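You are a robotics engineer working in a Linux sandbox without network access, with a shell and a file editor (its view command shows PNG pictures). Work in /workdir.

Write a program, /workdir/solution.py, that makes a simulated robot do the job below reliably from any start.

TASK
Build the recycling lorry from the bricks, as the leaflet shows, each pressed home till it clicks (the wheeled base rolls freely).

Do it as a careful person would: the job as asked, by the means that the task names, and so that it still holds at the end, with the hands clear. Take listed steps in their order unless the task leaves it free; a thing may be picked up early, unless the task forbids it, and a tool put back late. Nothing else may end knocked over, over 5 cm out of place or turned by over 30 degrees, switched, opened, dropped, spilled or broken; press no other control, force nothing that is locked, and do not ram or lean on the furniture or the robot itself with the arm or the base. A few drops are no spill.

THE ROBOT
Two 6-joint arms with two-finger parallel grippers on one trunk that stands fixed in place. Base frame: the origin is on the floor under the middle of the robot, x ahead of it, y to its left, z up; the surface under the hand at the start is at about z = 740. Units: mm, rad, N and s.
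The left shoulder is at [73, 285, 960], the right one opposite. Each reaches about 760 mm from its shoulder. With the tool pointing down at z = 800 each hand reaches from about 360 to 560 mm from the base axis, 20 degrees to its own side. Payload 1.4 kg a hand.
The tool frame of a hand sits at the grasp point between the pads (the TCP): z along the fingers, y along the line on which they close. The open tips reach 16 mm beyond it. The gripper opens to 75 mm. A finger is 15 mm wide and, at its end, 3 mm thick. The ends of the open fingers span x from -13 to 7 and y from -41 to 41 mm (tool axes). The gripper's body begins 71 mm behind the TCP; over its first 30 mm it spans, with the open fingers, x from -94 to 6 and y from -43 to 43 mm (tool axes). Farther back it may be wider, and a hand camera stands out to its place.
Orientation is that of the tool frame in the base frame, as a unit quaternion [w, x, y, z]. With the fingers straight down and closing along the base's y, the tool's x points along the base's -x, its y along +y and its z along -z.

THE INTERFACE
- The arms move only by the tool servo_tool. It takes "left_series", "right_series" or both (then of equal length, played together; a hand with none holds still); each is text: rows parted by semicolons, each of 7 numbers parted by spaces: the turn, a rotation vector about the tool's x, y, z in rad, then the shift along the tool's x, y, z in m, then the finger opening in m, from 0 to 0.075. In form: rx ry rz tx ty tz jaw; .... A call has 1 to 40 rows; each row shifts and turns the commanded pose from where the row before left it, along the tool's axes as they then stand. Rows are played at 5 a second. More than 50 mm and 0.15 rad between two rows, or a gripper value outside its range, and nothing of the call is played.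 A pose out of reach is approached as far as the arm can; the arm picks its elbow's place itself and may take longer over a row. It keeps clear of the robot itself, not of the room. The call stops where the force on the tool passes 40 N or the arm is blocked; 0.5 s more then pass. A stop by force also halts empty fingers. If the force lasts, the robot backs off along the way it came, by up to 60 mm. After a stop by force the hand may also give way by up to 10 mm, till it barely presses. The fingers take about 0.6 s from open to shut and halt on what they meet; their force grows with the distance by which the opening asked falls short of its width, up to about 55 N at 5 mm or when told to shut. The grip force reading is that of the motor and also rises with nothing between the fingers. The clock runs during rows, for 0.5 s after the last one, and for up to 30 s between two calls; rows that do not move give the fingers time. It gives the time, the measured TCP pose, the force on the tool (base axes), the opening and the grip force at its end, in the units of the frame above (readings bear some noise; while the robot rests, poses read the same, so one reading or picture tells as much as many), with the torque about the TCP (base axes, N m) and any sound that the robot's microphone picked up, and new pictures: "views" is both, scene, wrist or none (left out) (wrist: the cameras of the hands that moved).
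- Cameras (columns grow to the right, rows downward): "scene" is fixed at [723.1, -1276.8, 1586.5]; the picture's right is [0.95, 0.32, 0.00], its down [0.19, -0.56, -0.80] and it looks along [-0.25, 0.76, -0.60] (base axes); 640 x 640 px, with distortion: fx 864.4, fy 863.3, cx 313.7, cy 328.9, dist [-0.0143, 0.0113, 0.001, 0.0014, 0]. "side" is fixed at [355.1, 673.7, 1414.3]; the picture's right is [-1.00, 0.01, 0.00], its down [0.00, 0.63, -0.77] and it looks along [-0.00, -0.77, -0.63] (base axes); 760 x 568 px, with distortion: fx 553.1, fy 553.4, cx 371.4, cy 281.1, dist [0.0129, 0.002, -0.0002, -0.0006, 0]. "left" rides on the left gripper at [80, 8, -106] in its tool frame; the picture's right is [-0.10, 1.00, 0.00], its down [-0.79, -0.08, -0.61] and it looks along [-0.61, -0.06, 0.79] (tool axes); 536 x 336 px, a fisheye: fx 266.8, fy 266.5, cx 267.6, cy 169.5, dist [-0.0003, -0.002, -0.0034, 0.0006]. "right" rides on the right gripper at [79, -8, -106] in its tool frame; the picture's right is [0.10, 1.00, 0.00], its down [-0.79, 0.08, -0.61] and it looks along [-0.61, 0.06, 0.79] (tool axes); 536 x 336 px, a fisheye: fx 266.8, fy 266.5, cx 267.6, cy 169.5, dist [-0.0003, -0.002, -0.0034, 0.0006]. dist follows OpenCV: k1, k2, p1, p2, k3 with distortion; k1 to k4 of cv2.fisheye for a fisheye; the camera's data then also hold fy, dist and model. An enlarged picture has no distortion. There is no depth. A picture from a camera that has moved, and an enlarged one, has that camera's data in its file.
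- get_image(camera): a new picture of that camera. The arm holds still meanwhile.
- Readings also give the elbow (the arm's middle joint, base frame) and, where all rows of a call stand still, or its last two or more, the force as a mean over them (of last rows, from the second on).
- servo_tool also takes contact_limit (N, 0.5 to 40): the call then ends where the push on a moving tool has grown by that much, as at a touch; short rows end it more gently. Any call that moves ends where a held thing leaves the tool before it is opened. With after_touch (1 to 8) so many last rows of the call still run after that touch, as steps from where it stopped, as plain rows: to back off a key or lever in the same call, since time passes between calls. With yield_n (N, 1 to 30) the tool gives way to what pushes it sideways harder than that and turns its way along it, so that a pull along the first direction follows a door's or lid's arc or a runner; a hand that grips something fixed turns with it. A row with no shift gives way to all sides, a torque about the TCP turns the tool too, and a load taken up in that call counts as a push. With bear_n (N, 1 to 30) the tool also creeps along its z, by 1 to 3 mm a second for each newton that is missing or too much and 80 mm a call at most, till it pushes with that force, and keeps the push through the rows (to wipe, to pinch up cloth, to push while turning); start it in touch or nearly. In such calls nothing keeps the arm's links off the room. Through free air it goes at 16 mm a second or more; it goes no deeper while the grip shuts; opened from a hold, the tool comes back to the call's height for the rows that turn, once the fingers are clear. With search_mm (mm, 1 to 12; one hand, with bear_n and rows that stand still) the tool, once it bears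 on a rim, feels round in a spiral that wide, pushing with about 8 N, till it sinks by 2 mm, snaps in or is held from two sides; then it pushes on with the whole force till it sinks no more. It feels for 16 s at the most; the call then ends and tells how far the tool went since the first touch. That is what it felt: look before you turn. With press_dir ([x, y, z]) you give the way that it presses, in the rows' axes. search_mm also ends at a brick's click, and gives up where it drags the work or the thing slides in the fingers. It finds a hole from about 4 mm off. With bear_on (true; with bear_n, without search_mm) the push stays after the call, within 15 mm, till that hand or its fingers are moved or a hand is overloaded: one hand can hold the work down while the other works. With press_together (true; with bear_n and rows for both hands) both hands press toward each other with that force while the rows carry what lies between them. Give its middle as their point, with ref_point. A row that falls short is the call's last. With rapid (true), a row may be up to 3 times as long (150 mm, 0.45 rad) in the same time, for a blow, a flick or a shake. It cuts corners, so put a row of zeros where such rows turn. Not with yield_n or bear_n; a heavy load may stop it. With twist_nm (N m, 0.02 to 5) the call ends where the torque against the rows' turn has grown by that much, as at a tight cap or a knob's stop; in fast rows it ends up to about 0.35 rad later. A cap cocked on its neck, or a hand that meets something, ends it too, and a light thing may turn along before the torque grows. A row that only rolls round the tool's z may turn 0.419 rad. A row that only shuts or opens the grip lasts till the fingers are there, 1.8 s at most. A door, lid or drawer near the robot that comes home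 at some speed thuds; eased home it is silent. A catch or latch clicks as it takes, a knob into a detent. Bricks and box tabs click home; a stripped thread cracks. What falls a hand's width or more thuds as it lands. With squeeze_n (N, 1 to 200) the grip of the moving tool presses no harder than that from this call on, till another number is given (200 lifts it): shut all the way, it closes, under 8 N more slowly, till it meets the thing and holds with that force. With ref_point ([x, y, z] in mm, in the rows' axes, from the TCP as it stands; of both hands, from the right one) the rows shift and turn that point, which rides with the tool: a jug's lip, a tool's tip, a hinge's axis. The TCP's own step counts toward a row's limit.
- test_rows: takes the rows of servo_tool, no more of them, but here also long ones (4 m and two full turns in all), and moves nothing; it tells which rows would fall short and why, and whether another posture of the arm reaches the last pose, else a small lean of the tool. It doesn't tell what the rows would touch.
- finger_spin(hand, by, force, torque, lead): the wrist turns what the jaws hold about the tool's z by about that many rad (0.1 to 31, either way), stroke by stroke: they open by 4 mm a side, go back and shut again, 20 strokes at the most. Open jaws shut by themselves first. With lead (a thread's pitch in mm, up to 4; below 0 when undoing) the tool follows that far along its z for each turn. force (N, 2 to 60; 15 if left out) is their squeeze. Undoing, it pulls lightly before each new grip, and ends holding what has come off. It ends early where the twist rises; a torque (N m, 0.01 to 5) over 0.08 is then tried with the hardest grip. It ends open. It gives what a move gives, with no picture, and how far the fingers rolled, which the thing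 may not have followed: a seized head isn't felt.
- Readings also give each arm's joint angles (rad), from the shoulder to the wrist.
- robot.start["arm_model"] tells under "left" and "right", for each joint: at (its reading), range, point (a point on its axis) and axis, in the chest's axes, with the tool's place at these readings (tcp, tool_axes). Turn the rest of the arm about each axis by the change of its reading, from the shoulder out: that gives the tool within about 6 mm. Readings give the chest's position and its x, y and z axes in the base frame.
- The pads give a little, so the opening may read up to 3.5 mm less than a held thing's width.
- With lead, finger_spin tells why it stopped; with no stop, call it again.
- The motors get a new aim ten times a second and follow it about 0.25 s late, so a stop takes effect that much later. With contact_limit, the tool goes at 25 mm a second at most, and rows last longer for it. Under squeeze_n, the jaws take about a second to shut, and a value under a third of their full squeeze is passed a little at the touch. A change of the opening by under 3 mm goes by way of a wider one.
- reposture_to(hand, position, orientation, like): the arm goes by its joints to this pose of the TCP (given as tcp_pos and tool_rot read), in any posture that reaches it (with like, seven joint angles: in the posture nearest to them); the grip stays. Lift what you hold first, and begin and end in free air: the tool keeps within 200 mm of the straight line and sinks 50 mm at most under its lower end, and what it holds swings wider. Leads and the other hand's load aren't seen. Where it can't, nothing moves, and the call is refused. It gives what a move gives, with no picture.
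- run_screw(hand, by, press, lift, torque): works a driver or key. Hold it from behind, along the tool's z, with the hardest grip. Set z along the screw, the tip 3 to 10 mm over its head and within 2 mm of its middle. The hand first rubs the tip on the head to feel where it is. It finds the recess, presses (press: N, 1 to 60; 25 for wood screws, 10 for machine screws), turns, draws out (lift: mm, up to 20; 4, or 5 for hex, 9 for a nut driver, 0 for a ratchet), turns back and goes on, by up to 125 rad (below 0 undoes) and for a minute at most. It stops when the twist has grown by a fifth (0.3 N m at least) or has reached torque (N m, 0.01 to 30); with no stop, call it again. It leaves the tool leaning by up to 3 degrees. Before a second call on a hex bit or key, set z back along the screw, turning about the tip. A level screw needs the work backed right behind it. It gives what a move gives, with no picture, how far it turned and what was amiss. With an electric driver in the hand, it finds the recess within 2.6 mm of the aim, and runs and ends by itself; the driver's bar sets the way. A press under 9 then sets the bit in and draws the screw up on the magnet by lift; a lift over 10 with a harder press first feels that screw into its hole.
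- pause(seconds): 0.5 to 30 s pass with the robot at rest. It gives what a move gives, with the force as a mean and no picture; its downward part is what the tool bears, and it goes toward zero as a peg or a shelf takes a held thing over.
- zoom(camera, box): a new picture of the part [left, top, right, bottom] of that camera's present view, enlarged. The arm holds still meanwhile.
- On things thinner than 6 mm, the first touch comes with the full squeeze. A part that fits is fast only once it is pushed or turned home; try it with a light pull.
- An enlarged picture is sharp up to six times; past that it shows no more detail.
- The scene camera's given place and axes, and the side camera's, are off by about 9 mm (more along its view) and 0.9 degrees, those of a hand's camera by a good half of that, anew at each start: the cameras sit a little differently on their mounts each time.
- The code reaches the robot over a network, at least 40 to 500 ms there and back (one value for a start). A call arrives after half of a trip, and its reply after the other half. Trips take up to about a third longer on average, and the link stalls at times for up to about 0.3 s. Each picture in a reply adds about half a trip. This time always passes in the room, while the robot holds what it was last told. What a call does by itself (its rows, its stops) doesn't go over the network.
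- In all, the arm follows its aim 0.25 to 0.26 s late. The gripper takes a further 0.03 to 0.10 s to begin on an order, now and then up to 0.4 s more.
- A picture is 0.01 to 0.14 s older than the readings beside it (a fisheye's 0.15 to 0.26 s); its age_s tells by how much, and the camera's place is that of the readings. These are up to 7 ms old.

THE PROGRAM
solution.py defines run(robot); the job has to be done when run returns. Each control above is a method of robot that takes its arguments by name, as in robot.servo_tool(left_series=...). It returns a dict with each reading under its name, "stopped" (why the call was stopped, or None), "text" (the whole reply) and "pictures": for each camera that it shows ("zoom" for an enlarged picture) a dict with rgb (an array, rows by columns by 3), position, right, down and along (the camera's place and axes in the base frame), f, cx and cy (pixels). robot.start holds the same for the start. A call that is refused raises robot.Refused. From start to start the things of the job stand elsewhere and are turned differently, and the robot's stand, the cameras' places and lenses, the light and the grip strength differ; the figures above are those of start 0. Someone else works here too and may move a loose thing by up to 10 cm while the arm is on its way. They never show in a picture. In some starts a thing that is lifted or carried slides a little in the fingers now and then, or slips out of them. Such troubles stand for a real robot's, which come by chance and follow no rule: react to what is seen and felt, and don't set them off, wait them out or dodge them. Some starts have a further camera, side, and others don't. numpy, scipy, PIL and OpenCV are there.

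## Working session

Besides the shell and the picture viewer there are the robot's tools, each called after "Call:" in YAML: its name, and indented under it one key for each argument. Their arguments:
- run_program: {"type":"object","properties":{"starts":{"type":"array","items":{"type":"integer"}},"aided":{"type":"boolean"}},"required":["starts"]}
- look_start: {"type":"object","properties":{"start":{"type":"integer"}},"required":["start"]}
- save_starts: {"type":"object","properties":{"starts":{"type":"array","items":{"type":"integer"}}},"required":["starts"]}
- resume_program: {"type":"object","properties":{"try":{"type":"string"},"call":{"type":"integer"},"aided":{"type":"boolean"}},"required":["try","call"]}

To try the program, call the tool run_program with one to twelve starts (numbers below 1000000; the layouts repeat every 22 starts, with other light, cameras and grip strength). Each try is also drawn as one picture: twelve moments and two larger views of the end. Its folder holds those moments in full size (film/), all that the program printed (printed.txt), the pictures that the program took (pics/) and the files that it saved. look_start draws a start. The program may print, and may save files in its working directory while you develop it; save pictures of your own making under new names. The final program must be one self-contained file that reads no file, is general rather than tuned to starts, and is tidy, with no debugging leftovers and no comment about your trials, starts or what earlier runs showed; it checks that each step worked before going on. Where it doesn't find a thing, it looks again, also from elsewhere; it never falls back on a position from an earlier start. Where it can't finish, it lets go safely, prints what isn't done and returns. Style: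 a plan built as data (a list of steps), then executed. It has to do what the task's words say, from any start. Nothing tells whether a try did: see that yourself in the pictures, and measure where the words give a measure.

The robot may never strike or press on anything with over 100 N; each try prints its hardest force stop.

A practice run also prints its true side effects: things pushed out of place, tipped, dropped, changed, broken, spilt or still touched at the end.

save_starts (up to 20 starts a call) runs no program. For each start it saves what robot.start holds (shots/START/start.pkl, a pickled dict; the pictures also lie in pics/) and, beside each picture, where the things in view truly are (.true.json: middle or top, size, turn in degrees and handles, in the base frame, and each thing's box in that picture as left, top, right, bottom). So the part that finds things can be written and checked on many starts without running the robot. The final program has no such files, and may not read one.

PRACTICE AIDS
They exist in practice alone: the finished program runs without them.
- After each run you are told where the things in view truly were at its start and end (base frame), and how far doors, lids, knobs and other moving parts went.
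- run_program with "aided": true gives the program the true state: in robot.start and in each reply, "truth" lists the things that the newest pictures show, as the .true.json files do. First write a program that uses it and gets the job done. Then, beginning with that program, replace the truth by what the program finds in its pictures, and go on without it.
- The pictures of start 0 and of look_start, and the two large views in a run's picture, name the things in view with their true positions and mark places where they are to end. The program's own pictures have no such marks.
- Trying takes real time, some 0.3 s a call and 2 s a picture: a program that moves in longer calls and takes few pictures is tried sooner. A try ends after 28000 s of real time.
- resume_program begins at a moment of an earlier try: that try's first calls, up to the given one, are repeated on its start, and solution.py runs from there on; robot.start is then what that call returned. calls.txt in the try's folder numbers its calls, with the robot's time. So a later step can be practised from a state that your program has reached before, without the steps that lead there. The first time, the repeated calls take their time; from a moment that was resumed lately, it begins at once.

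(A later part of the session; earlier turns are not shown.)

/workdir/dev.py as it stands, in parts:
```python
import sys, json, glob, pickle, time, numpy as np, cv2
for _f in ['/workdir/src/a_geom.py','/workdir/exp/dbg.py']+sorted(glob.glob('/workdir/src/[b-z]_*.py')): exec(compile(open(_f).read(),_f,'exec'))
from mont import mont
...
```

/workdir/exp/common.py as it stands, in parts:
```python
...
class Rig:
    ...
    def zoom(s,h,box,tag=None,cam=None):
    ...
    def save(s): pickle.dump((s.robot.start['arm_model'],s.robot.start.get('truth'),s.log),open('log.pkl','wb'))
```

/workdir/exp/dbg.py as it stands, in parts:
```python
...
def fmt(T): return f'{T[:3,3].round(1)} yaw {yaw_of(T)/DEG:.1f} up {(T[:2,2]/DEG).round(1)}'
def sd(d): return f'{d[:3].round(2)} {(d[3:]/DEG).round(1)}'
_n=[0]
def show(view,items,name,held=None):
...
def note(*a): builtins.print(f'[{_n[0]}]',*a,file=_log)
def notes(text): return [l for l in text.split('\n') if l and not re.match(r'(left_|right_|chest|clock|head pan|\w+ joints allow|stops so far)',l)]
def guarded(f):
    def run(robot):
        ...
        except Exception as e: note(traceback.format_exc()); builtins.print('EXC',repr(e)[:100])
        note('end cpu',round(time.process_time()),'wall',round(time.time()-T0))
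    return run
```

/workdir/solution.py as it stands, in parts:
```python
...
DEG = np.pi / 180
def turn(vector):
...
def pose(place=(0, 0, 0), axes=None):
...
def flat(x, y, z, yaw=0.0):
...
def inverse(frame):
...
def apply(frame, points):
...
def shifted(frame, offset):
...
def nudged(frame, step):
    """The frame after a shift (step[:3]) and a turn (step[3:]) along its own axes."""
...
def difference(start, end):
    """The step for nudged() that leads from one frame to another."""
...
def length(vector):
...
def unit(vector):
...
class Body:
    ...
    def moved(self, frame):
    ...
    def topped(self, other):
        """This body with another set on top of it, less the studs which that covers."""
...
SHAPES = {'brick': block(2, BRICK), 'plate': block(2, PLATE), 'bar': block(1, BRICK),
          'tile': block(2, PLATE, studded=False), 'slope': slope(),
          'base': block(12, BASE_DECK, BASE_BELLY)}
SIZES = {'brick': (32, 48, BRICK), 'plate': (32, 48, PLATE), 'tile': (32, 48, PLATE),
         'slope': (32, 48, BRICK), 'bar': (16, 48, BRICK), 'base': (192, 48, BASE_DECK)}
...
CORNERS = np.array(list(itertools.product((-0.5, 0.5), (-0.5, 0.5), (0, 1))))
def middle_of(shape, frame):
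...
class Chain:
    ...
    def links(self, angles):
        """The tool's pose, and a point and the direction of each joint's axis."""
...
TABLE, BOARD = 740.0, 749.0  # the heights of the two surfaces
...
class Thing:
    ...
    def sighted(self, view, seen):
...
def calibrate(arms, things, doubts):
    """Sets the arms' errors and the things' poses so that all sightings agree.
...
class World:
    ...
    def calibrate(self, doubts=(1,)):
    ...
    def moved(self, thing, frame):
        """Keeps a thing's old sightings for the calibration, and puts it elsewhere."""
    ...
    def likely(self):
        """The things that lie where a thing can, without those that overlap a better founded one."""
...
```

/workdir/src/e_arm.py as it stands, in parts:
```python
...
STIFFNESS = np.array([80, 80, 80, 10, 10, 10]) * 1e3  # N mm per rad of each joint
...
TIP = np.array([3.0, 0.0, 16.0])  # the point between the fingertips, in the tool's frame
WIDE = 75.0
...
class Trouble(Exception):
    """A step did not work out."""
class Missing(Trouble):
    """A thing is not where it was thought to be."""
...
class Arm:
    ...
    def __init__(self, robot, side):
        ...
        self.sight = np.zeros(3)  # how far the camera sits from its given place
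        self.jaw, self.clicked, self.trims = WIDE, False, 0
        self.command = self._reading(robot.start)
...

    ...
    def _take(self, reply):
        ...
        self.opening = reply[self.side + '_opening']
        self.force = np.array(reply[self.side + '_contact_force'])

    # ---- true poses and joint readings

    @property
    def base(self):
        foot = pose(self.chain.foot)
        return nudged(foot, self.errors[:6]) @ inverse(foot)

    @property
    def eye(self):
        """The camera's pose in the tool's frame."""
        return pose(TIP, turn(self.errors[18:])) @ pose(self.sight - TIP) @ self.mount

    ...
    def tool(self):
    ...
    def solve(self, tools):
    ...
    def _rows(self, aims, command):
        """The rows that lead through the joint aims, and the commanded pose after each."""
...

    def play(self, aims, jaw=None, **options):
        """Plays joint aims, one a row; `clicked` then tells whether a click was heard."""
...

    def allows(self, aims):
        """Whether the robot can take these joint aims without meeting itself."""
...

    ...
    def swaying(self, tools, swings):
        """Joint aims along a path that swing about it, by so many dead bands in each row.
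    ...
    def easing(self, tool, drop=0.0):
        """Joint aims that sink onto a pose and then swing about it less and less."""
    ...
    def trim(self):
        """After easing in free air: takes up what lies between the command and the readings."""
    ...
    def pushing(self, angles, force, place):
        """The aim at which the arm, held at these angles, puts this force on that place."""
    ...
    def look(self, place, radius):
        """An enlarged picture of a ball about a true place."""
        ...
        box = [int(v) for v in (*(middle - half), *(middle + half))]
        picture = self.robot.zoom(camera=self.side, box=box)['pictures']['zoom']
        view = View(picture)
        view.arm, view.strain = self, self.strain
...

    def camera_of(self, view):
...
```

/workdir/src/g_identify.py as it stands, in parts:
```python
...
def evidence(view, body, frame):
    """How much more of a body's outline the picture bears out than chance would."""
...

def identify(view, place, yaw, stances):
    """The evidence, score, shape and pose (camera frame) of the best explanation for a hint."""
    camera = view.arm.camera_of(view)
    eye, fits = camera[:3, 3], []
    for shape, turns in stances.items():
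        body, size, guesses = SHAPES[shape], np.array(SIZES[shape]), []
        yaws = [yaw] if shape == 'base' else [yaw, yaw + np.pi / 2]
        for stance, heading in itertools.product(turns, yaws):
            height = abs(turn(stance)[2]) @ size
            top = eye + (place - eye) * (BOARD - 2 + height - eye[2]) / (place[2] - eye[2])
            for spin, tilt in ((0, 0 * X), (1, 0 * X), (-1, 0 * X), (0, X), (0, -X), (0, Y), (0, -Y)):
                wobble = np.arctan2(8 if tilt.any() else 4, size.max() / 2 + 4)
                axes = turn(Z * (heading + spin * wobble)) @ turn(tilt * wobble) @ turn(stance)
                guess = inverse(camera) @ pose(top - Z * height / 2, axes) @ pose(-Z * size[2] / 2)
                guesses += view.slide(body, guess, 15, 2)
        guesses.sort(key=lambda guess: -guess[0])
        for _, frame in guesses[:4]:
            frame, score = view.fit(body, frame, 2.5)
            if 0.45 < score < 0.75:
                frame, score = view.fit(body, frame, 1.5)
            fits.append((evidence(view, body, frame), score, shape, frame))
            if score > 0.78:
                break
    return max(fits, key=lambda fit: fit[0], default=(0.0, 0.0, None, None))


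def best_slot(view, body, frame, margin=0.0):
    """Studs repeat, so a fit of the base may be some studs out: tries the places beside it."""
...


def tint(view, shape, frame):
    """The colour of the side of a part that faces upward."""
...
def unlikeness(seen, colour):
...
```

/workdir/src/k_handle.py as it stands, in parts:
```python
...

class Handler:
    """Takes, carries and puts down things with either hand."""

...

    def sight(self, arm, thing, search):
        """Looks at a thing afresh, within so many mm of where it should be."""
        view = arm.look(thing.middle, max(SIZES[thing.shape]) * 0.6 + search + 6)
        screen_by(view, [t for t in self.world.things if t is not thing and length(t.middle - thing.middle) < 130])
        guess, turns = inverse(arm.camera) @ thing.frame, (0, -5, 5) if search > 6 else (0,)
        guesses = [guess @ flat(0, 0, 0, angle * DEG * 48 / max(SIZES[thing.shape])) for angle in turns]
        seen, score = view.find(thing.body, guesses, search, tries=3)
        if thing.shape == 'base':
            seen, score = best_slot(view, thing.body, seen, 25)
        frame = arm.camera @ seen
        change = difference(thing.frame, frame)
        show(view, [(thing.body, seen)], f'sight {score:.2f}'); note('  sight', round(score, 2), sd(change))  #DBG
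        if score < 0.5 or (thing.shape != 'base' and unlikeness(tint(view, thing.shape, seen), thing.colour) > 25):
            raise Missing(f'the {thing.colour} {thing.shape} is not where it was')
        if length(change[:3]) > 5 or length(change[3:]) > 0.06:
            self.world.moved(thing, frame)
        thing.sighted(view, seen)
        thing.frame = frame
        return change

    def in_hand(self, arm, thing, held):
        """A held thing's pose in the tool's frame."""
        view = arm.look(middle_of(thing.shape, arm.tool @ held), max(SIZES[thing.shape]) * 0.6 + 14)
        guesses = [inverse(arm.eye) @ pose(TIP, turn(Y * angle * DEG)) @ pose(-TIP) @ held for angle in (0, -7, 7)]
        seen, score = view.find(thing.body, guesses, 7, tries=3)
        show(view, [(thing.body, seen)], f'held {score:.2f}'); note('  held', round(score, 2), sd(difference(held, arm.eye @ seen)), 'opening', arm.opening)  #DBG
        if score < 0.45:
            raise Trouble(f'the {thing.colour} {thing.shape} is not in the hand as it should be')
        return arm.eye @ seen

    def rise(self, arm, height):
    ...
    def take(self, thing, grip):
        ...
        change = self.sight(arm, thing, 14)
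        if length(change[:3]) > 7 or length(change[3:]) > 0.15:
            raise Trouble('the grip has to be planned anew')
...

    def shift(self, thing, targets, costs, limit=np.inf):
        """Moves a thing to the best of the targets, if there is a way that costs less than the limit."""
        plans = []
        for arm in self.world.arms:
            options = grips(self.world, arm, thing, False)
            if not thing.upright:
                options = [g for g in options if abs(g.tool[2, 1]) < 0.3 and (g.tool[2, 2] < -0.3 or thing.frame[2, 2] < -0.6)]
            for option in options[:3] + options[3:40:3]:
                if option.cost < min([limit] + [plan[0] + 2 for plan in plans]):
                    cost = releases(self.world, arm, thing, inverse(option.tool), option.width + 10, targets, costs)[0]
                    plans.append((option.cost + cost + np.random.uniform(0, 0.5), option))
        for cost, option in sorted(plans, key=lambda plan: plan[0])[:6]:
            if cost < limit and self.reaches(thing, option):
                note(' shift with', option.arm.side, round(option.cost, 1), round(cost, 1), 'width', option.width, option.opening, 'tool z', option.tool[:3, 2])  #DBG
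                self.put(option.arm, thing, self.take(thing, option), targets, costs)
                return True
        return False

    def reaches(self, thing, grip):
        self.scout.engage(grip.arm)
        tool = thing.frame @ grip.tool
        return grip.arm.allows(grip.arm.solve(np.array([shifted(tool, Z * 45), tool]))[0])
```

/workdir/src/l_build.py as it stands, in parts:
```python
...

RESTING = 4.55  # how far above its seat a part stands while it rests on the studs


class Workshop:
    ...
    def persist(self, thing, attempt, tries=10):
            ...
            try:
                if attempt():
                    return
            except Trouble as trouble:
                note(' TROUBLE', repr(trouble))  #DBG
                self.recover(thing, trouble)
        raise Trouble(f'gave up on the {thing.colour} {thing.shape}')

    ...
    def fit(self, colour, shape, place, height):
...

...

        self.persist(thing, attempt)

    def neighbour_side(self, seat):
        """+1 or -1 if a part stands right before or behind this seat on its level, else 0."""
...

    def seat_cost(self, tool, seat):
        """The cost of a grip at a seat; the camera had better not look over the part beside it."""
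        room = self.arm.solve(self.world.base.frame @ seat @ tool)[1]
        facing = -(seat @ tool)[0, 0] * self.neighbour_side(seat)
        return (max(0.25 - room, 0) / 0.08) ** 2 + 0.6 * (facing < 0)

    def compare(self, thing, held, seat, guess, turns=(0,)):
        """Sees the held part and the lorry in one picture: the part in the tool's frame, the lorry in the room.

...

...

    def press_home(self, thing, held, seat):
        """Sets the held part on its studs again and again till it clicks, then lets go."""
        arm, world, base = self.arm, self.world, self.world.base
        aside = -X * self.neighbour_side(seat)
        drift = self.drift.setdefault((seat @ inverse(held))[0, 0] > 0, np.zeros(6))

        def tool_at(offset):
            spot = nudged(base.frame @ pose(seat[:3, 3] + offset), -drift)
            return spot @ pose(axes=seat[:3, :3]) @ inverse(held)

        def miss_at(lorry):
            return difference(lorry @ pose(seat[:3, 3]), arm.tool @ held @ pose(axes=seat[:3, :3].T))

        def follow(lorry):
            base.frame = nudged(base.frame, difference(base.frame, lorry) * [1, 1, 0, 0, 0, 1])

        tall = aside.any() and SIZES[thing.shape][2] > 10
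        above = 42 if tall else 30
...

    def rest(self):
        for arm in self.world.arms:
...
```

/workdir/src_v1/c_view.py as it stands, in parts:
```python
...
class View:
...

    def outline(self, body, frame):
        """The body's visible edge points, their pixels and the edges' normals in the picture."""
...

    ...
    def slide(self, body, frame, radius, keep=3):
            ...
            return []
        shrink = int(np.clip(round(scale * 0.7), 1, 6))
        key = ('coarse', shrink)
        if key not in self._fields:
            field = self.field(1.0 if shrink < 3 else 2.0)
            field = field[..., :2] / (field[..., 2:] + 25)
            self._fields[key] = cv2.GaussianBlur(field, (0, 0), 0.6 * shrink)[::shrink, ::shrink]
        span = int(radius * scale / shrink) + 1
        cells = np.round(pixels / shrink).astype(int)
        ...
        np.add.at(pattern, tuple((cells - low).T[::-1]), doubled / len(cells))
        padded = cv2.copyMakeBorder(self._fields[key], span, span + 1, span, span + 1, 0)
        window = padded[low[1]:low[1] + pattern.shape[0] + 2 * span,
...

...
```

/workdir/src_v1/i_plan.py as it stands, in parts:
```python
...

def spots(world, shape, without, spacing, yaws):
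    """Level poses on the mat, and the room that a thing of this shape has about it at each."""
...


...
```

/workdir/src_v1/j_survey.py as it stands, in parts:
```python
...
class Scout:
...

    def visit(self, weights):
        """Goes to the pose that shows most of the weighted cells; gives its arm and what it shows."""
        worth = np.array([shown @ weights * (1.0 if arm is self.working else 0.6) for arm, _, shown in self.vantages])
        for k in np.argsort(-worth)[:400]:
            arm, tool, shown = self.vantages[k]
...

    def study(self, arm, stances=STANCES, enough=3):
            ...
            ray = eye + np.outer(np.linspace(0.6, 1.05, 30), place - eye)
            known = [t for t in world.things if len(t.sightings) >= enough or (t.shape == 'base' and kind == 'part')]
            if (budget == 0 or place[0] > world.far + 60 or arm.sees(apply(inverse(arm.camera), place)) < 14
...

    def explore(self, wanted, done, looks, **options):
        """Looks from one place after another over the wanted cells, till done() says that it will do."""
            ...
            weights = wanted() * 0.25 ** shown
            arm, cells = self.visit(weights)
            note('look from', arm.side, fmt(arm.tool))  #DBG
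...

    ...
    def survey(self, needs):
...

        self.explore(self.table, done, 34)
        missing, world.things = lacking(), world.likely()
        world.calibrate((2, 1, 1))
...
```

```bash
cd /workdir
python3 - <<'EOF'
def sub(path, old, new):
    s=open(path).read(); assert s.count(old)==1,(path,old,s.count(old)); open(path,'w').write(s.replace(old,new))
def between(path, a, b, new):
    s=open(path).read(); i=s.index(a); j=s.index(b,i) if b else len(s); open(path,'w').write(s[:i]+new+s[j:])

# ---- view: scan in the body's own axes
sub('src/c_view.py','''        shrink = int(np.clip(round(scale * 0.7), 1, 6))
        key = ('coarse', shrink)
        if key not in self._fields:
            field = self.field(1.0 if shrink < 3 else 2.0)
            field = field[..., :2] / (field[..., 2:] + 25)
            self._fields[key] = cv2.GaussianBlur(field, (0, 0), 0.6 * shrink)[::shrink, ::shrink]
        span''','''        shrink = int(np.clip(round(scale * 0.7), 1, 6))
        span''')
sub('src/c_view.py','''cv2.copyMakeBorder(self._fields[key], span''','''cv2.copyMakeBorder(self.coarse(shrink), span''')
sub('src/c_view.py','''    def outline(self, body, frame):''','''    def coarse(self, shrink):
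        """The directions of the edges in a picture that is so many times smaller."""
        if ('coarse', shrink) not in self._fields:
            field = self.field(1.0 if shrink < 3 else 2.0)
            field = cv2.GaussianBlur(field[..., :2] / (field[..., 2:] + 25), (0, 0), 0.6 * shrink)
            self._fields['coarse', shrink] = np.ascontiguousarray(field[::shrink, ::shrink])
        return self._fields['coarse', shrink]

    def outline(self, body, frame):''')
open('src/c_view.py','a').write('''
    def scan(self, body, frame, spans):
        """Tries a long body at shifts along its own axes and turns about its z, up to the spans.

        Gives the merit and the pose of each of the best few."""
        edges, pixels, normals = self.outline(body, frame)
        if len(edges) < 20:
            return []
        depths = apply(frame, edges[:, 0])[:, 2]
        chosen = np.searchsorted(np.cumsum(depths ** -2), np.linspace(0, (depths ** -2).sum(), 352)[1:-1])
        points, normals = edges[chosen, 0], normals[chosen]
        doubled = np.c_[normals[:, 0] ** 2 - normals[:, 1] ** 2, 2 * normals.prod(axis=1)]
        counts = np.ceil(np.divide(spans, (1.0, 1.2, 1.6, 1.6 * DEG))).astype(int)
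        ranges = [np.linspace(-span, span, 2 * count + 1) for span, count in zip(spans, counts)]
        shifts = np.array(list(itertools.product(*ranges[:3]))) @ frame[:3, :3].T
        shrink = int(np.clip(round(0.7 * self.focal / depths[chosen].mean()), 1, 6))
        pivot, found = pose(points.mean(axis=0)), []
        for yaw in ranges[3]:
            turned = frame @ pivot @ flat(0, 0, 0, yaw) @ inverse(pivot)
            spots = self.project(np.float32(apply(turned, points)) + np.float32(shifts)[:, None]) / shrink
            merits = cv2.remap(self.coarse(shrink), np.float32(spots), None, cv2.INTER_LINEAR)
            merits = merits.reshape(len(shifts), -1) @ np.float32(doubled).ravel() / len(points)
            for _ in range(2):
                best = merits.argmax()
                found.append((merits[best], shifted(turned, shifts[best])))
                merits[abs((shifts - shifts[best]) @ frame[:3, 0]) < 1.9] = -1
        return sorted(found, key=lambda place: -place[0])

    def track(self, body, frame, spans):
        """The best fit of a long body within the spans of a guess, and its score."""
        best = (frame, 0.0)
        for _, start in self.scan(body, frame, spans)[:4]:
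            best = max(best, self.fit(body, start, 1.2), key=lambda fit: fit[1])
            if best[1] > 0.76:
                break
        return best
''')

# ---- arm: sounds, command check
sub('src/e_arm.py','''self.jaw, self.clicked, self.trims = WIDE, False, 0''','''self.jaw, self.trims = WIDE, 0
        self.sounds = []  # the clicks of parts that went home and the pops of those that came loose''')
sub('src/e_arm.py','''        self.force = np.array(reply[self.side + '_contact_force'])
''','''        self.force = np.array(reply[self.side + '_contact_force'])
        self.torque = np.array(reply[self.side + '_torque'])

    def _felt_command(self):
        """The commanded pose as the motors' effort tells it."""
        jacobian = self.chain.jacobian(self.angles, self.reading[:3, 3])
        effort = jacobian.T @ np.r_[self.force, 1e3 * self.torque]
        return self.chain.links(self.angles - effort / STIFFNESS)[0]

    def _listen(self, reply):
        for line in re.findall('heard: .*', reply['text']):
            self.sounds += re.findall('click|pop', line)
''')
between('src/e_arm.py','    def play(self','    def allows(','''    def play(self, aims, jaw=None):
        """Plays joint aims, one a row."""
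        self.jaw = self.jaw if jaw is None else float(np.clip(jaw, 0, WIDE))
        rows, commands = self._rows(aims, self.command)
        for first in range(0, len(rows), 40):
            reply = self.robot.servo_tool(**{self.side + '_series': ';'.join(rows[first:first + 40])})
            if notes(reply['text']): note('    robot:', notes(reply['text']))  #DBG
            self._listen(reply)
            self.command = commands[:first + 40][-1]
            self._take(reply)
            felt = self._felt_command()
            _felt.append(np.r_[self.sign, self.jaw, difference(self.command, felt), difference(self.command, self.reading)])  #DBG
            halted = reply['stopped'] or ('out of reach' in reply['text'] and 'out of reach')
            if halted or length(felt[:3, 3] - self.command[:3, 3]) > 25:
                note('    reset', sd(difference(self.command, felt)))  #DBG
                self.command, self.trims = felt, 0
                self._take(reply)
                raise Trouble(f'the {self.side} arm stopped: {halted or "it lost its aim"}')

''')
sub('src/e_arm.py','''        picture = self.robot.zoom(camera=self.side, box=box)['pictures']['zoom']
''','''        reply = self.robot.zoom(camera=self.side, box=box)
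        if 'heard' in reply['text']: note('    zoom:', notes(reply['text']))  #DBG
        self._listen(reply)
        picture = reply['pictures']['zoom']
''')
sub('exp/dbg.py','''        note('end cpu\'''','''        np.save('felt.npy',np.array(_felt))
        note('end cpu\'''')
sub('exp/dbg.py','''_n=[0]''','''_n=[0]; _felt=[]''')

# ---- identify: each stance gets its turn
between('src/g_identify.py','def identify(','def best_slot(','''def identify(view, place, yaw, stances):
    """The evidence, score, shape and pose (camera frame) of the best explanation for a hint."""
    camera = view.arm.camera_of(view)
    eye, fits = camera[:3, 3], []
    for shape, stance in ((shape, stance) for shape in stances for stance in stances[shape]):
        body, size, guesses = SHAPES[shape], np.array(SIZES[shape]), []
        height = abs(turn(stance)[2]) @ size
        top = eye + (place - eye) * (BOARD - 2 + height - eye[2]) / (place[2] - eye[2])
        for heading in [yaw] if shape == 'base' else [yaw, yaw + np.pi / 2]:
            for spin, tilt in ((0, 0 * X), (1, 0 * X), (-1, 0 * X), (0, X), (0, -X), (0, Y), (0, -Y)):
                wobble = np.arctan2(8 if tilt.any() else 4, size.max() / 2 + 4)
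                axes = turn(Z * (heading + spin * wobble)) @ turn(tilt * wobble) @ turn(stance)
                guess = inverse(camera) @ pose(top - Z * height / 2, axes) @ pose(-Z * size[2] / 2)
                guesses += view.slide(body, guess, 15, 2)
        guesses.sort(key=lambda guess: -guess[0])
        for _, frame in guesses[:4 if len(stances[shape]) == 1 else 2]:
            frame, score = view.fit(body, frame, 2.5)
            if 0.45 < score < 0.75:
                frame, score = view.fit(body, frame, 1.5)
            fits.append((evidence(view, body, frame), score, shape, frame))
            if score > 0.78:
                break
    return max(fits, key=lambda fit: fit[0], default=(0.0, 0.0, None, None))


''')

# ---- survey: both arms look several times
sub('src/j_survey.py','''    def visit(self, weights):
        """Goes to the pose that shows most of the weighted cells; gives its arm and what it shows."""
        worth = np.array([shown @ weights * (1.0 if arm is self.working else 0.6) for arm, _, shown in self.vantages])
''','''    def visit(self, weights, only=None):
        """Goes to the pose that shows most of the weighted cells; gives its arm and what it shows."""
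        worth = np.array([shown @ weights * (1.0 if arm is self.working else 0.6) * (only in (None, arm))
                          for arm, _, shown in self.vantages])
''')
sub('src/j_survey.py','''known = [t for t in world.things if len(t.sightings) >= enough or (t.shape == 'base' and kind == 'part')]''',
'''known = [t for t in world.things if sum(seen[0] is arm for seen in t.sightings) >= enough
                     or (t.shape == 'base' and kind == 'part')]''')
sub('src/j_survey.py','''    def explore(self, wanted, done, looks, **options):''','''    def explore(self, wanted, done, looks, only=None, **options):''')
sub('src/j_survey.py','''arm, cells = self.visit(weights)''','''arm, cells = self.visit(weights, only)''')
sub('src/j_survey.py','''        self.explore(self.table, done, 34)
''','''        def occupied():
            return sum(1.0 * (length(CELLS - thing.middle) < 30) for thing in world.likely()) + 0.02 * self.table()

        self.explore(self.table, done, 34)
        for arm in world.arms:
            looks = sum(overview.arm is arm for overview in world.overviews)
            self.explore(occupied, lambda shown: False, 4 - looks, arm)
''')

# ---- handling
between('src/k_handle.py','    def sight(','    def in_hand(','''    def sight(self, arm, thing, search):
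        """Looks at a part afresh, within so many mm of where it should be and then farther."""
        for search in (search, 30):
            view = arm.look(thing.middle, max(SIZES[thing.shape]) * 0.6 + search + 6)
            screen_by(view, [t for t in self.world.things if t is not thing and length(t.middle - thing.middle) < 130])
            guess = inverse(arm.camera) @ thing.frame
            if thing.shape == 'base':
                seen, score = view.track(thing.body, guess, (7.5, 8, 3, 3 * DEG * (search / 10) ** 1.2))
                seen, score = best_slot(view, thing.body, seen, 25)
            else:
                turns = np.arange(-(search // 10), search // 10 + 1) * 5 * DEG
                guesses = [guess @ turned_about(guess[:3, :3].T @ arm.camera[2, :3] * angle, thing) for angle in turns]
                seen, score = view.find(thing.body, guesses, search, tries=3)
                score *= unlikeness(tint(view, thing.shape, seen), thing.colour) < 25
            show(view, [(thing.body, seen)], f'sight {score:.2f}'); note('  sight', round(score, 2), sd(difference(thing.frame, arm.camera @ seen)))  #DBG
            if score > (0.62 if 6 < search < 30 else 0.5):
                break
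        else:
            raise Missing(f'the {thing.colour} {thing.shape} is not where it was')
        change = difference(thing.frame, arm.camera @ seen)
        first = not any(sighting[0] is arm for sighting in thing.sightings[-1:])
        if length(change[:3]) > (25 if first else 7) or length(change[3:]) > (0.12 if first else 0.07):
            self.world.moved(thing, arm.camera @ seen)
        thing.sighted(view, seen)
        if len(thing.sightings) > 1 and length(change[:3]) > 5:
            self.world.calibrate((6, 3, 1))
        thing.frame = arm.camera @ seen
        return change

''')
sub('src/k_handle.py','''class Handler:''','''def turned_about(vector, thing):
    """A turn about a thing's middle, in its own frame."""
    middle = pose(Z * SIZES[thing.shape][2] / 2)
    return middle @ pose(axes=turn(vector)) @ inverse(middle)


class Handler:''')
sub('src/k_handle.py','''if length(change[:3]) > 7 or length(change[3:]) > 0.15:''','''if length(change[:3]) > 16 or length(change[3:]) > 0.15:''')
between('src/k_handle.py','    def shift(','    def reaches(','''    def shift(self, thing, targets, costs, limit=np.inf):
        """Moves a thing to the best of the targets, if there is a way that costs less than the limit."""
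        options = [option for arm in self.world.arms for option in varied(grips(self.world, arm, thing, False))]
        if not thing.upright:
            options = [g for g in options if abs(g.tool[2, 1]) < 0.3 and (g.tool[2, 2] < -0.3 or thing.frame[2, 2] < -0.6)]
        options.sort(key=lambda option: option.cost)
        plans = []
        while options or plans:
            while options and options[0].cost < min([limit] + [plan[0] - 0.5 for plan in plans]):
                option = options.pop(0)
                cost = releases(self.world, option.arm, thing, inverse(option.tool), option.width + 10, targets, costs)[0]
                plans.append((option.cost + cost + np.random.uniform(0, 0.5), option))
            plans.sort(key=lambda plan: plan[0])
            if not plans or plans[0][0] >= limit:
                break
            cost, option = plans.pop(0)
            if self.reaches(thing, option):
                note(' shift with', option.arm.side, round(option.cost, 1), round(cost, 1), 'width', option.width, option.opening, 'tool z', option.tool[:3, 2])  #DBG
                self.put(option.arm, thing, self.take(thing, option), targets, costs)
                return True
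            note('  unreached', option.arm.side, round(cost, 1), fmt(thing.frame @ option.tool))  #DBG
        return False

''')
sub('src/i_plan.py','''def spots(world''','''def varied(options):
    """The grips without those that are much like a better one."""
    kept = []
    for option in options:
        if all(np.trace(option.tool[:3, :3].T @ other.tool[:3, :3]) < 1 + 2 * np.cos(11 * DEG)
               or length(option.tool[:3, 3] - other.tool[:3, 3]) > 25 for other in kept):
            kept.append(option)
    return kept[:50]


def spots(world''')

# ---- seating
open('src/l_seat.py','w').write('''

# ------------------------------------------------------------------ pressing a part home

RESTING = 4.55  # how far above its seat a part stands while it rests on the studs
PRESS = 36.0  # N; less where the arm would have to strain by more than STRAIN
STRAIN = 0.168  # rad


def neighbour_side(base, seat):
    """+1 or -1 if a part stands right before or behind a seat on its level, else 0."""
    for shape, other in base.load:
        gap = other[:3, 3] - seat[:3, 3]
        if abs(gap[0]) < 33 and gap[2] < 1 < gap[2] + SIZES[shape][2]:
            return np.sign(gap[0])
    return 0


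class Seating:
    """Sets a held part on its studs and presses it home, watching both in one picture.

    The drift is by how much parts land off their aim; it is learned from each miss."""

    def __init__(self, world, arm, thing, held, seat, drift):
        self.world, self.arm, self.thing, self.base = world, arm, thing, world.base
        self.held, self.seat, self.drift = held, seat, drift
        self.aside = -X * neighbour_side(self.base, seat)
        self.tall = self.aside.any() and SIZES[thing.shape][2] > 10
        self.lorry = self.base.frame  # as last seen; the base's own frame stays level
        self.first_sound = len(arm.sounds)

    @property
    def clicks(self):
        sounds = self.arm.sounds[self.first_sound:]
        return sounds.count('click') - sounds.count('pop')

    @property
    def spot(self):
        return apply(self.base.frame, self.seat[:3, 3])

    @property
    def miss(self):
        """From the seat to the part, along the lorry's axes."""
        part = self.arm.tool @ self.held @ pose(axes=self.seat[:3, :3].T)
        return difference(self.lorry @ pose(self.seat[:3, 3]), part)

    def tool_at(self, aside, height):
        spot = self.base.frame @ pose(self.seat[:3, 3] + self.aside * aside + Z * height)
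        return nudged(spot, -self.drift) @ pose(axes=self.seat[:3, :3]) @ inverse(self.held)

    def compare(self, guess, spans=(6, 3.6, 1.6, 1.6 * DEG)):
        """Sees the part and the lorry anew; the lorry is sought within less than half a stud."""
        arm, thing, base = self.arm, self.thing, self.base
        part, goal = middle_of(thing.shape, arm.tool @ self.held), middle_of(thing.shape, guess @ self.seat)
        view = arm.look((part + goal) / 2 + 8 * unit((arm.camera[:3, 3] - goal) * [1, 1, 0]),
                        57 + length(part - goal) / 3)
        screen_by(view, [base])
        seen, score = view.find(thing.body, [inverse(arm.eye) @ self.held], 4, 1.2, tries=2)
        view.screens[-1] = (thing.body.moved(seen), 1.0)
        lorry, lorry_score = view.track(base.body, inverse(arm.camera) @ guess, spans)
        show(view, [(base.body, lorry)], f'cmp {score:.2f} {lorry_score:.2f}', (thing.body, seen))  #DBG
        keep(view, dict(shape=thing.shape, seen=seen, score=score, load=list(base.load), lorry=lorry, lorry_score=lorry_score, guess=inverse(arm.camera) @ guess, held=inverse(arm.eye) @ self.held, seat=self.seat, eye=arm.eye, spans=spans))  #DBG
        note('    cmp', round(score, 2), round(lorry_score, 2), 'held', sd(difference(self.held, arm.eye @ seen)), 'lorry', sd(difference(guess @ pose(self.seat[:3, 3]), arm.camera @ lorry @ pose(self.seat[:3, 3]))))  #DBG
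        if score < 0.4:
            raise Trouble(f'the {thing.colour} {thing.shape} is not in the hand as it should be')
        if lorry_score < 0.4:
            raise Trouble('the lorry is not where it was')
        self.held, self.lorry = arm.eye @ seen, arm.camera @ lorry
        base.frame = nudged(base.frame, difference(base.frame, self.lorry) * [1, 1, 0, 0, 0, 1])

    def approach(self):
        """Brings the part to just above its seat, a little off its neighbour."""
        arm, above = self.arm, 42 if self.tall else 30
        load = apply(self.held, CORNERS * SIZES[self.thing.shape])
        arm.play(way(self.world, arm, self.tool_at(7, above), load, [self.thing]))
        self.compare(self.base.frame, (7, 7, 3, 3 * DEG))
        self.base.frame = self.lorry
        for drop in (above - 13, 0):
            arm.play(arm.easing(self.tool_at(7, 13), drop))
            arm.trim()
            if arm.trims > 2:
                break
        self.compare(self.base.frame)
        self.base.frame = self.lorry

    def peck(self, lift):
        """Sets the part down lightly. Tells whether it may have found the studs, and what the miss teaches."""
        arm, aimed, fade = self.arm, self.base.frame, np.linspace(1, 0, 28)
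        aims = [arm.solve(self.tool_at(3, 13))[0]] * 2 if lift else []
        aims += arm.swaying([self.tool_at((1 + 3 * self.tall) * share ** 2, 6.2 + 3.8 * share) for share in fade], 1.5 * fade)
        arm.play(aims + [arm.pushing(arm.solve(self.tool_at(0, RESTING))[0], -Z * 5, self.spot)] * 2)
        self.compare(aimed @ pose(-1.5 * self.aside))
        miss, rolled = self.miss, difference(aimed, self.lorry)[0]
        ray = self.lorry[:3, :3].T @ (self.spot - arm.camera[:3, 3])
        lesson = miss + np.r_[ray * np.clip(RESTING - miss[2], -1, 1) / ray[2], 0, 0, 0]
        note('  peck', sd(miss), 'level', lesson[:2], 'rolled', round(rolled, 1), 'drift', sd(self.drift), 'F', arm.force)  #DBG
        found = miss[2] < 4.0 or (miss[2] < 5.6 and min(length(miss[:2]), length(lesson[:2])) < 1.0)
        lesson[0] += rolled * (rolled * self.aside[0] < -1.5)
        return found, np.clip(lesson, [-2, -2, 0, -0.02, -0.02, -0.02], [2, 2, 0, 0.02, 0.02, 0.02])

    def press(self, rocking):
        """Presses once and eases off; rocking moves the push round the part's middle by so many mm."""
        arm, axes, touch = self.arm, self.base.frame[:3, :3], self.arm.angles
        onward = np.sign(axes[:, 0] @ (self.spot - arm.camera[:3, 3]))
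        most = min(PRESS, STRAIN / abs(arm.pushing(touch, -Z, self.spot) - touch).max())
        pushes = [(10, 0, 0), (20, 0, 0), (most - 5, 0, 0), (most, 0, 0)]
        if rocking:
            pushes += [(most, rocking * x, 1.3 * rocking * y) for x, y in ((1, 0), (0, 1), (-0.8, 0), (0, -1), (1, 0)) for _ in range(2)]
        pushes += [(most, 0, 0)] * 2 + [(22, 0, 0), (12, 0, 0), (5, -5, 0), (3, -5, 0)]
        lorry = inverse(arm.tool) @ self.lorry
        arm.play([arm.pushing(touch, -Z * force, self.spot + axes @ [onward * (5 + x), y, 0]) for force, x, y in pushes])
        self.compare(arm.tool @ lorry @ pose(Z * max(self.miss_before, 0) / 2), (3, 1.2, 2.4, 0))
        note('  pressed', round(most), rocking, arm.sounds[self.first_sound:], sd(self.miss), 'F', arm.force)  #DBG

    def drive(self):
        """Presses till the click. Tells whether the part has gone onto the studs at all."""
        for rocking in (0, 12, 16, 20, 14, 24):
            self.miss_before = self.miss[2]
            self.press(rocking)
            if self.clicks > 0 or (self.miss[2] > 3.0 and (rocking or length(self.miss[:2]) > 1.0)):
                break
        return self.clicks > 0 or self.miss[2] < 3.0

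    def finish(self):
        """Pecks at the seat till the part has gone onto its studs."""
        self.approach()
        for attempt in range(30):
            found, lesson = self.peck(attempt > 0)
            if found and self.drive():
                return
            self.drift += 0.35 * lesson
        raise Trouble(f'the {self.thing.colour} {self.thing.shape} does not find its studs')
''')
import os
os.rename('src/l_build.py','src/m_build.py')
p='src/m_build.py'
sub(p,'''RESTING = 4.55  # how far above its seat a part stands while it rests on the studs

''','')
between(p,'    def neighbour_side(','    def seat_cost(','')
sub(p,'self.neighbour_side(seat)\n        return','neighbour_side(self.world.base, seat)\n        return')
between(p,'    def compare(','    def rest(','''    def press_home(self, thing, held, seat):
        """Seats the held part, lets go of it and looks at the lorry."""
        arm, world, base = self.arm, self.world, self.world.base
        drift = self.drift.setdefault((seat @ inverse(held))[0, 0] > 0, np.zeros(6))
        note('  tips', apply(inverse(held), TIP), 'lean', round(np.arcsin(held[2, 0]) / DEG))  #DBG
        seating = Seating(world, arm, thing, held, seat, drift)
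        seating.finish()
        base.load.append((thing.shape, seat))
        base.body = base.body.topped(thing.body.moved(seat))
        world.things.remove(thing)
        world.moved(base, base.frame)
        arm.play([arm.aim], WIDE)
        self.hands.rise(arm, 80)
        self.hands.sight(arm, base, 6)
        note('  DONE clicks', seating.clicks, 'off berth', sd(difference(flat(*self.berth[:2], BOARD, self.berth[2]), base.frame)))  #DBG

''')
sub(p,'''        self.persist(thing, attempt)

    def seat_cost''','''        self.persist(thing, attempt)

    def seat_cost''')
sub(p,'''            try:
                if attempt():
                    return
            except Trouble as trouble:
''','''            try:
                if thing not in self.world.things or attempt():
                    return
            except Trouble as trouble:
''')
open('exp/dbg.py','a').write('''def keep(view,d):
    os.makedirs('cmp',exist_ok=True)
    d.update(jpg=cv2.imencode('.png',view.rgb)[1],f=view.focal,c=view.centre+.5,opening=view.arm.opening)
    pickle.dump(d,open(f'cmp/{_n[0]:03d}.pkl','wb'))
''')
EOF
./build.sh; python3 -m pyflakes solution.py 2>&1 | head; cat dev.py | head -60
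```

```text
1931 solution.py
python3.13: No module named pyflakes
import sys, json, glob, pickle, time, numpy as np, cv2
for _f in ['/workdir/src/a_geom.py','/workdir/exp/dbg.py']+sorted(glob.glob('/workdir/src/[b-z]_*.py')): exec(compile(open(_f).read(),_f,'exec'))
from mont import mont
np.set_printoptions(precision=2, suppress=True, linewidth=200)
def loadpic(f):
    d=json.load(open(f[:-4]+'.json')); d={k:(np.array(v) if isinstance(v,list) else v) for k,v in d.items()}
    d['rgb']=cv2.imread(f)[...,::-1].copy(); return d
def camT(p):
    R=np.c_[p['right'],p['down'],p['along']]; u,_,v=np.linalg.svd(R); return pose(p['position'],u@v)
def draw(view,items,k=1,im=None):
    im=cv2.resize(view.rgb[...,::-1],None,fx=k,fy=k,interpolation=cv2.INTER_CUBIC) if im is None else im
    for body,T in items:
        e,s=view.support(body,T)
        if not len(e): continue
        px=view.trace(e,T)[0]
        for p,w in zip(px,s): cv2.circle(im,tuple(np.round(((p+.5)*k-.5)*16).astype(int)),14,(0,255,0) if w>.4 else (255,0,255),-1,cv2.LINE_AA,4)
    return im
def fmt(T): return f'{T[:3,3]} yaw {yaw_of(T)/DEG:.1f} up {T[:2,2]/DEG}'
class FakeRobot:
    def __init__(self,start): self.start=start
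def set_arm(arm,pic,strain=0,opening=75):
    arm.angles=arm.aim=arm.chain.solve(camera_pose(pic)@inverse(arm.mount))[0]; arm.strain=strain; arm.opening=opening
def load_survey(run):
    st,out=pickle.load(open(f'/workdir/runs/{run}/survey.pkl','rb'))
    arms={s:Arm(FakeRobot(st),s) for s in ('left','right')}
    for o in out:
        if 'sight' in o: arms[o['side']].sight=o['sight']
    return st,arms,[o for o in out if 'zooms' in o]
def zview(arm,o,z):
    v=View(dict(rgb=cv2.imdecode(z['jpg'],1),f=z['f'],cx=z['cx'],cy=z['cy'])); v.arm,v.angles,v.strain=arm,z['angles'],o['strain']
    v.screens.append((finger_screens(o['opening']).moved(inverse(arm.eye)),1.5)); return v
def oview(arm,o):
    ov=Overview.__new__(Overview); ov.arm,ov.angles,ov.strain,ov.opening,ov.rgb=arm,o['angles'],o['strain'],o['opening'],o['rgb']; return ov
```

```bash
cd /workdir && ls && wc -l src/* && cat build.sh
```

```text
__pycache__
base.py
build.sh
dev.py
dm.py
err0.pkl
err11.pkl
err14.pkl
err4.pkl
exp
last.sh
lg.sh
mont.py
old
pics
plot.py
runs
shots
solution.py
src
src_v1
start0
t1.pkl
t1.py
t10.py
t11.py
t2.py
t20.py
t21.py
t22.py
t23.py
t24.py
t25.py
t26.py
t27.py
t28.py
t29.py
t3.py
t30.py
t31.py
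t32.py
t4.py
t5.py
t6.py
t7.py
t8.py
t9.py
v
   76 src/a_geom.py
  118 src/b_shapes.py
  194 src/c_view.py
   59 src/d_chain.py
  273 src/e_arm.py
   90 src/f_spot.py
   92 src/g_identify.py
  230 src/h_world.py
  167 src/i_plan.py
  168 src/j_survey.py
  145 src/k_handle.py
  132 src/l_seat.py
  129 src/m_build.py
   28 src/z_main.py
 1901 total
#!/bin/bash
# build.sh : debug build ; build.sh final : tidy build ; build.sh FILE : debug build with FILE in place of z_main
cd /workdir
if [ "$1" = final ]; then cat src/*.py | grep -v '#DBG' > solution.py
else cat src/a_*.py exp/dbg.py src/[b-y]_*.py ${1:-src/z_main.py} > solution.py; fi
python3 -m py_compile solution.py && wc -l solution.py
```

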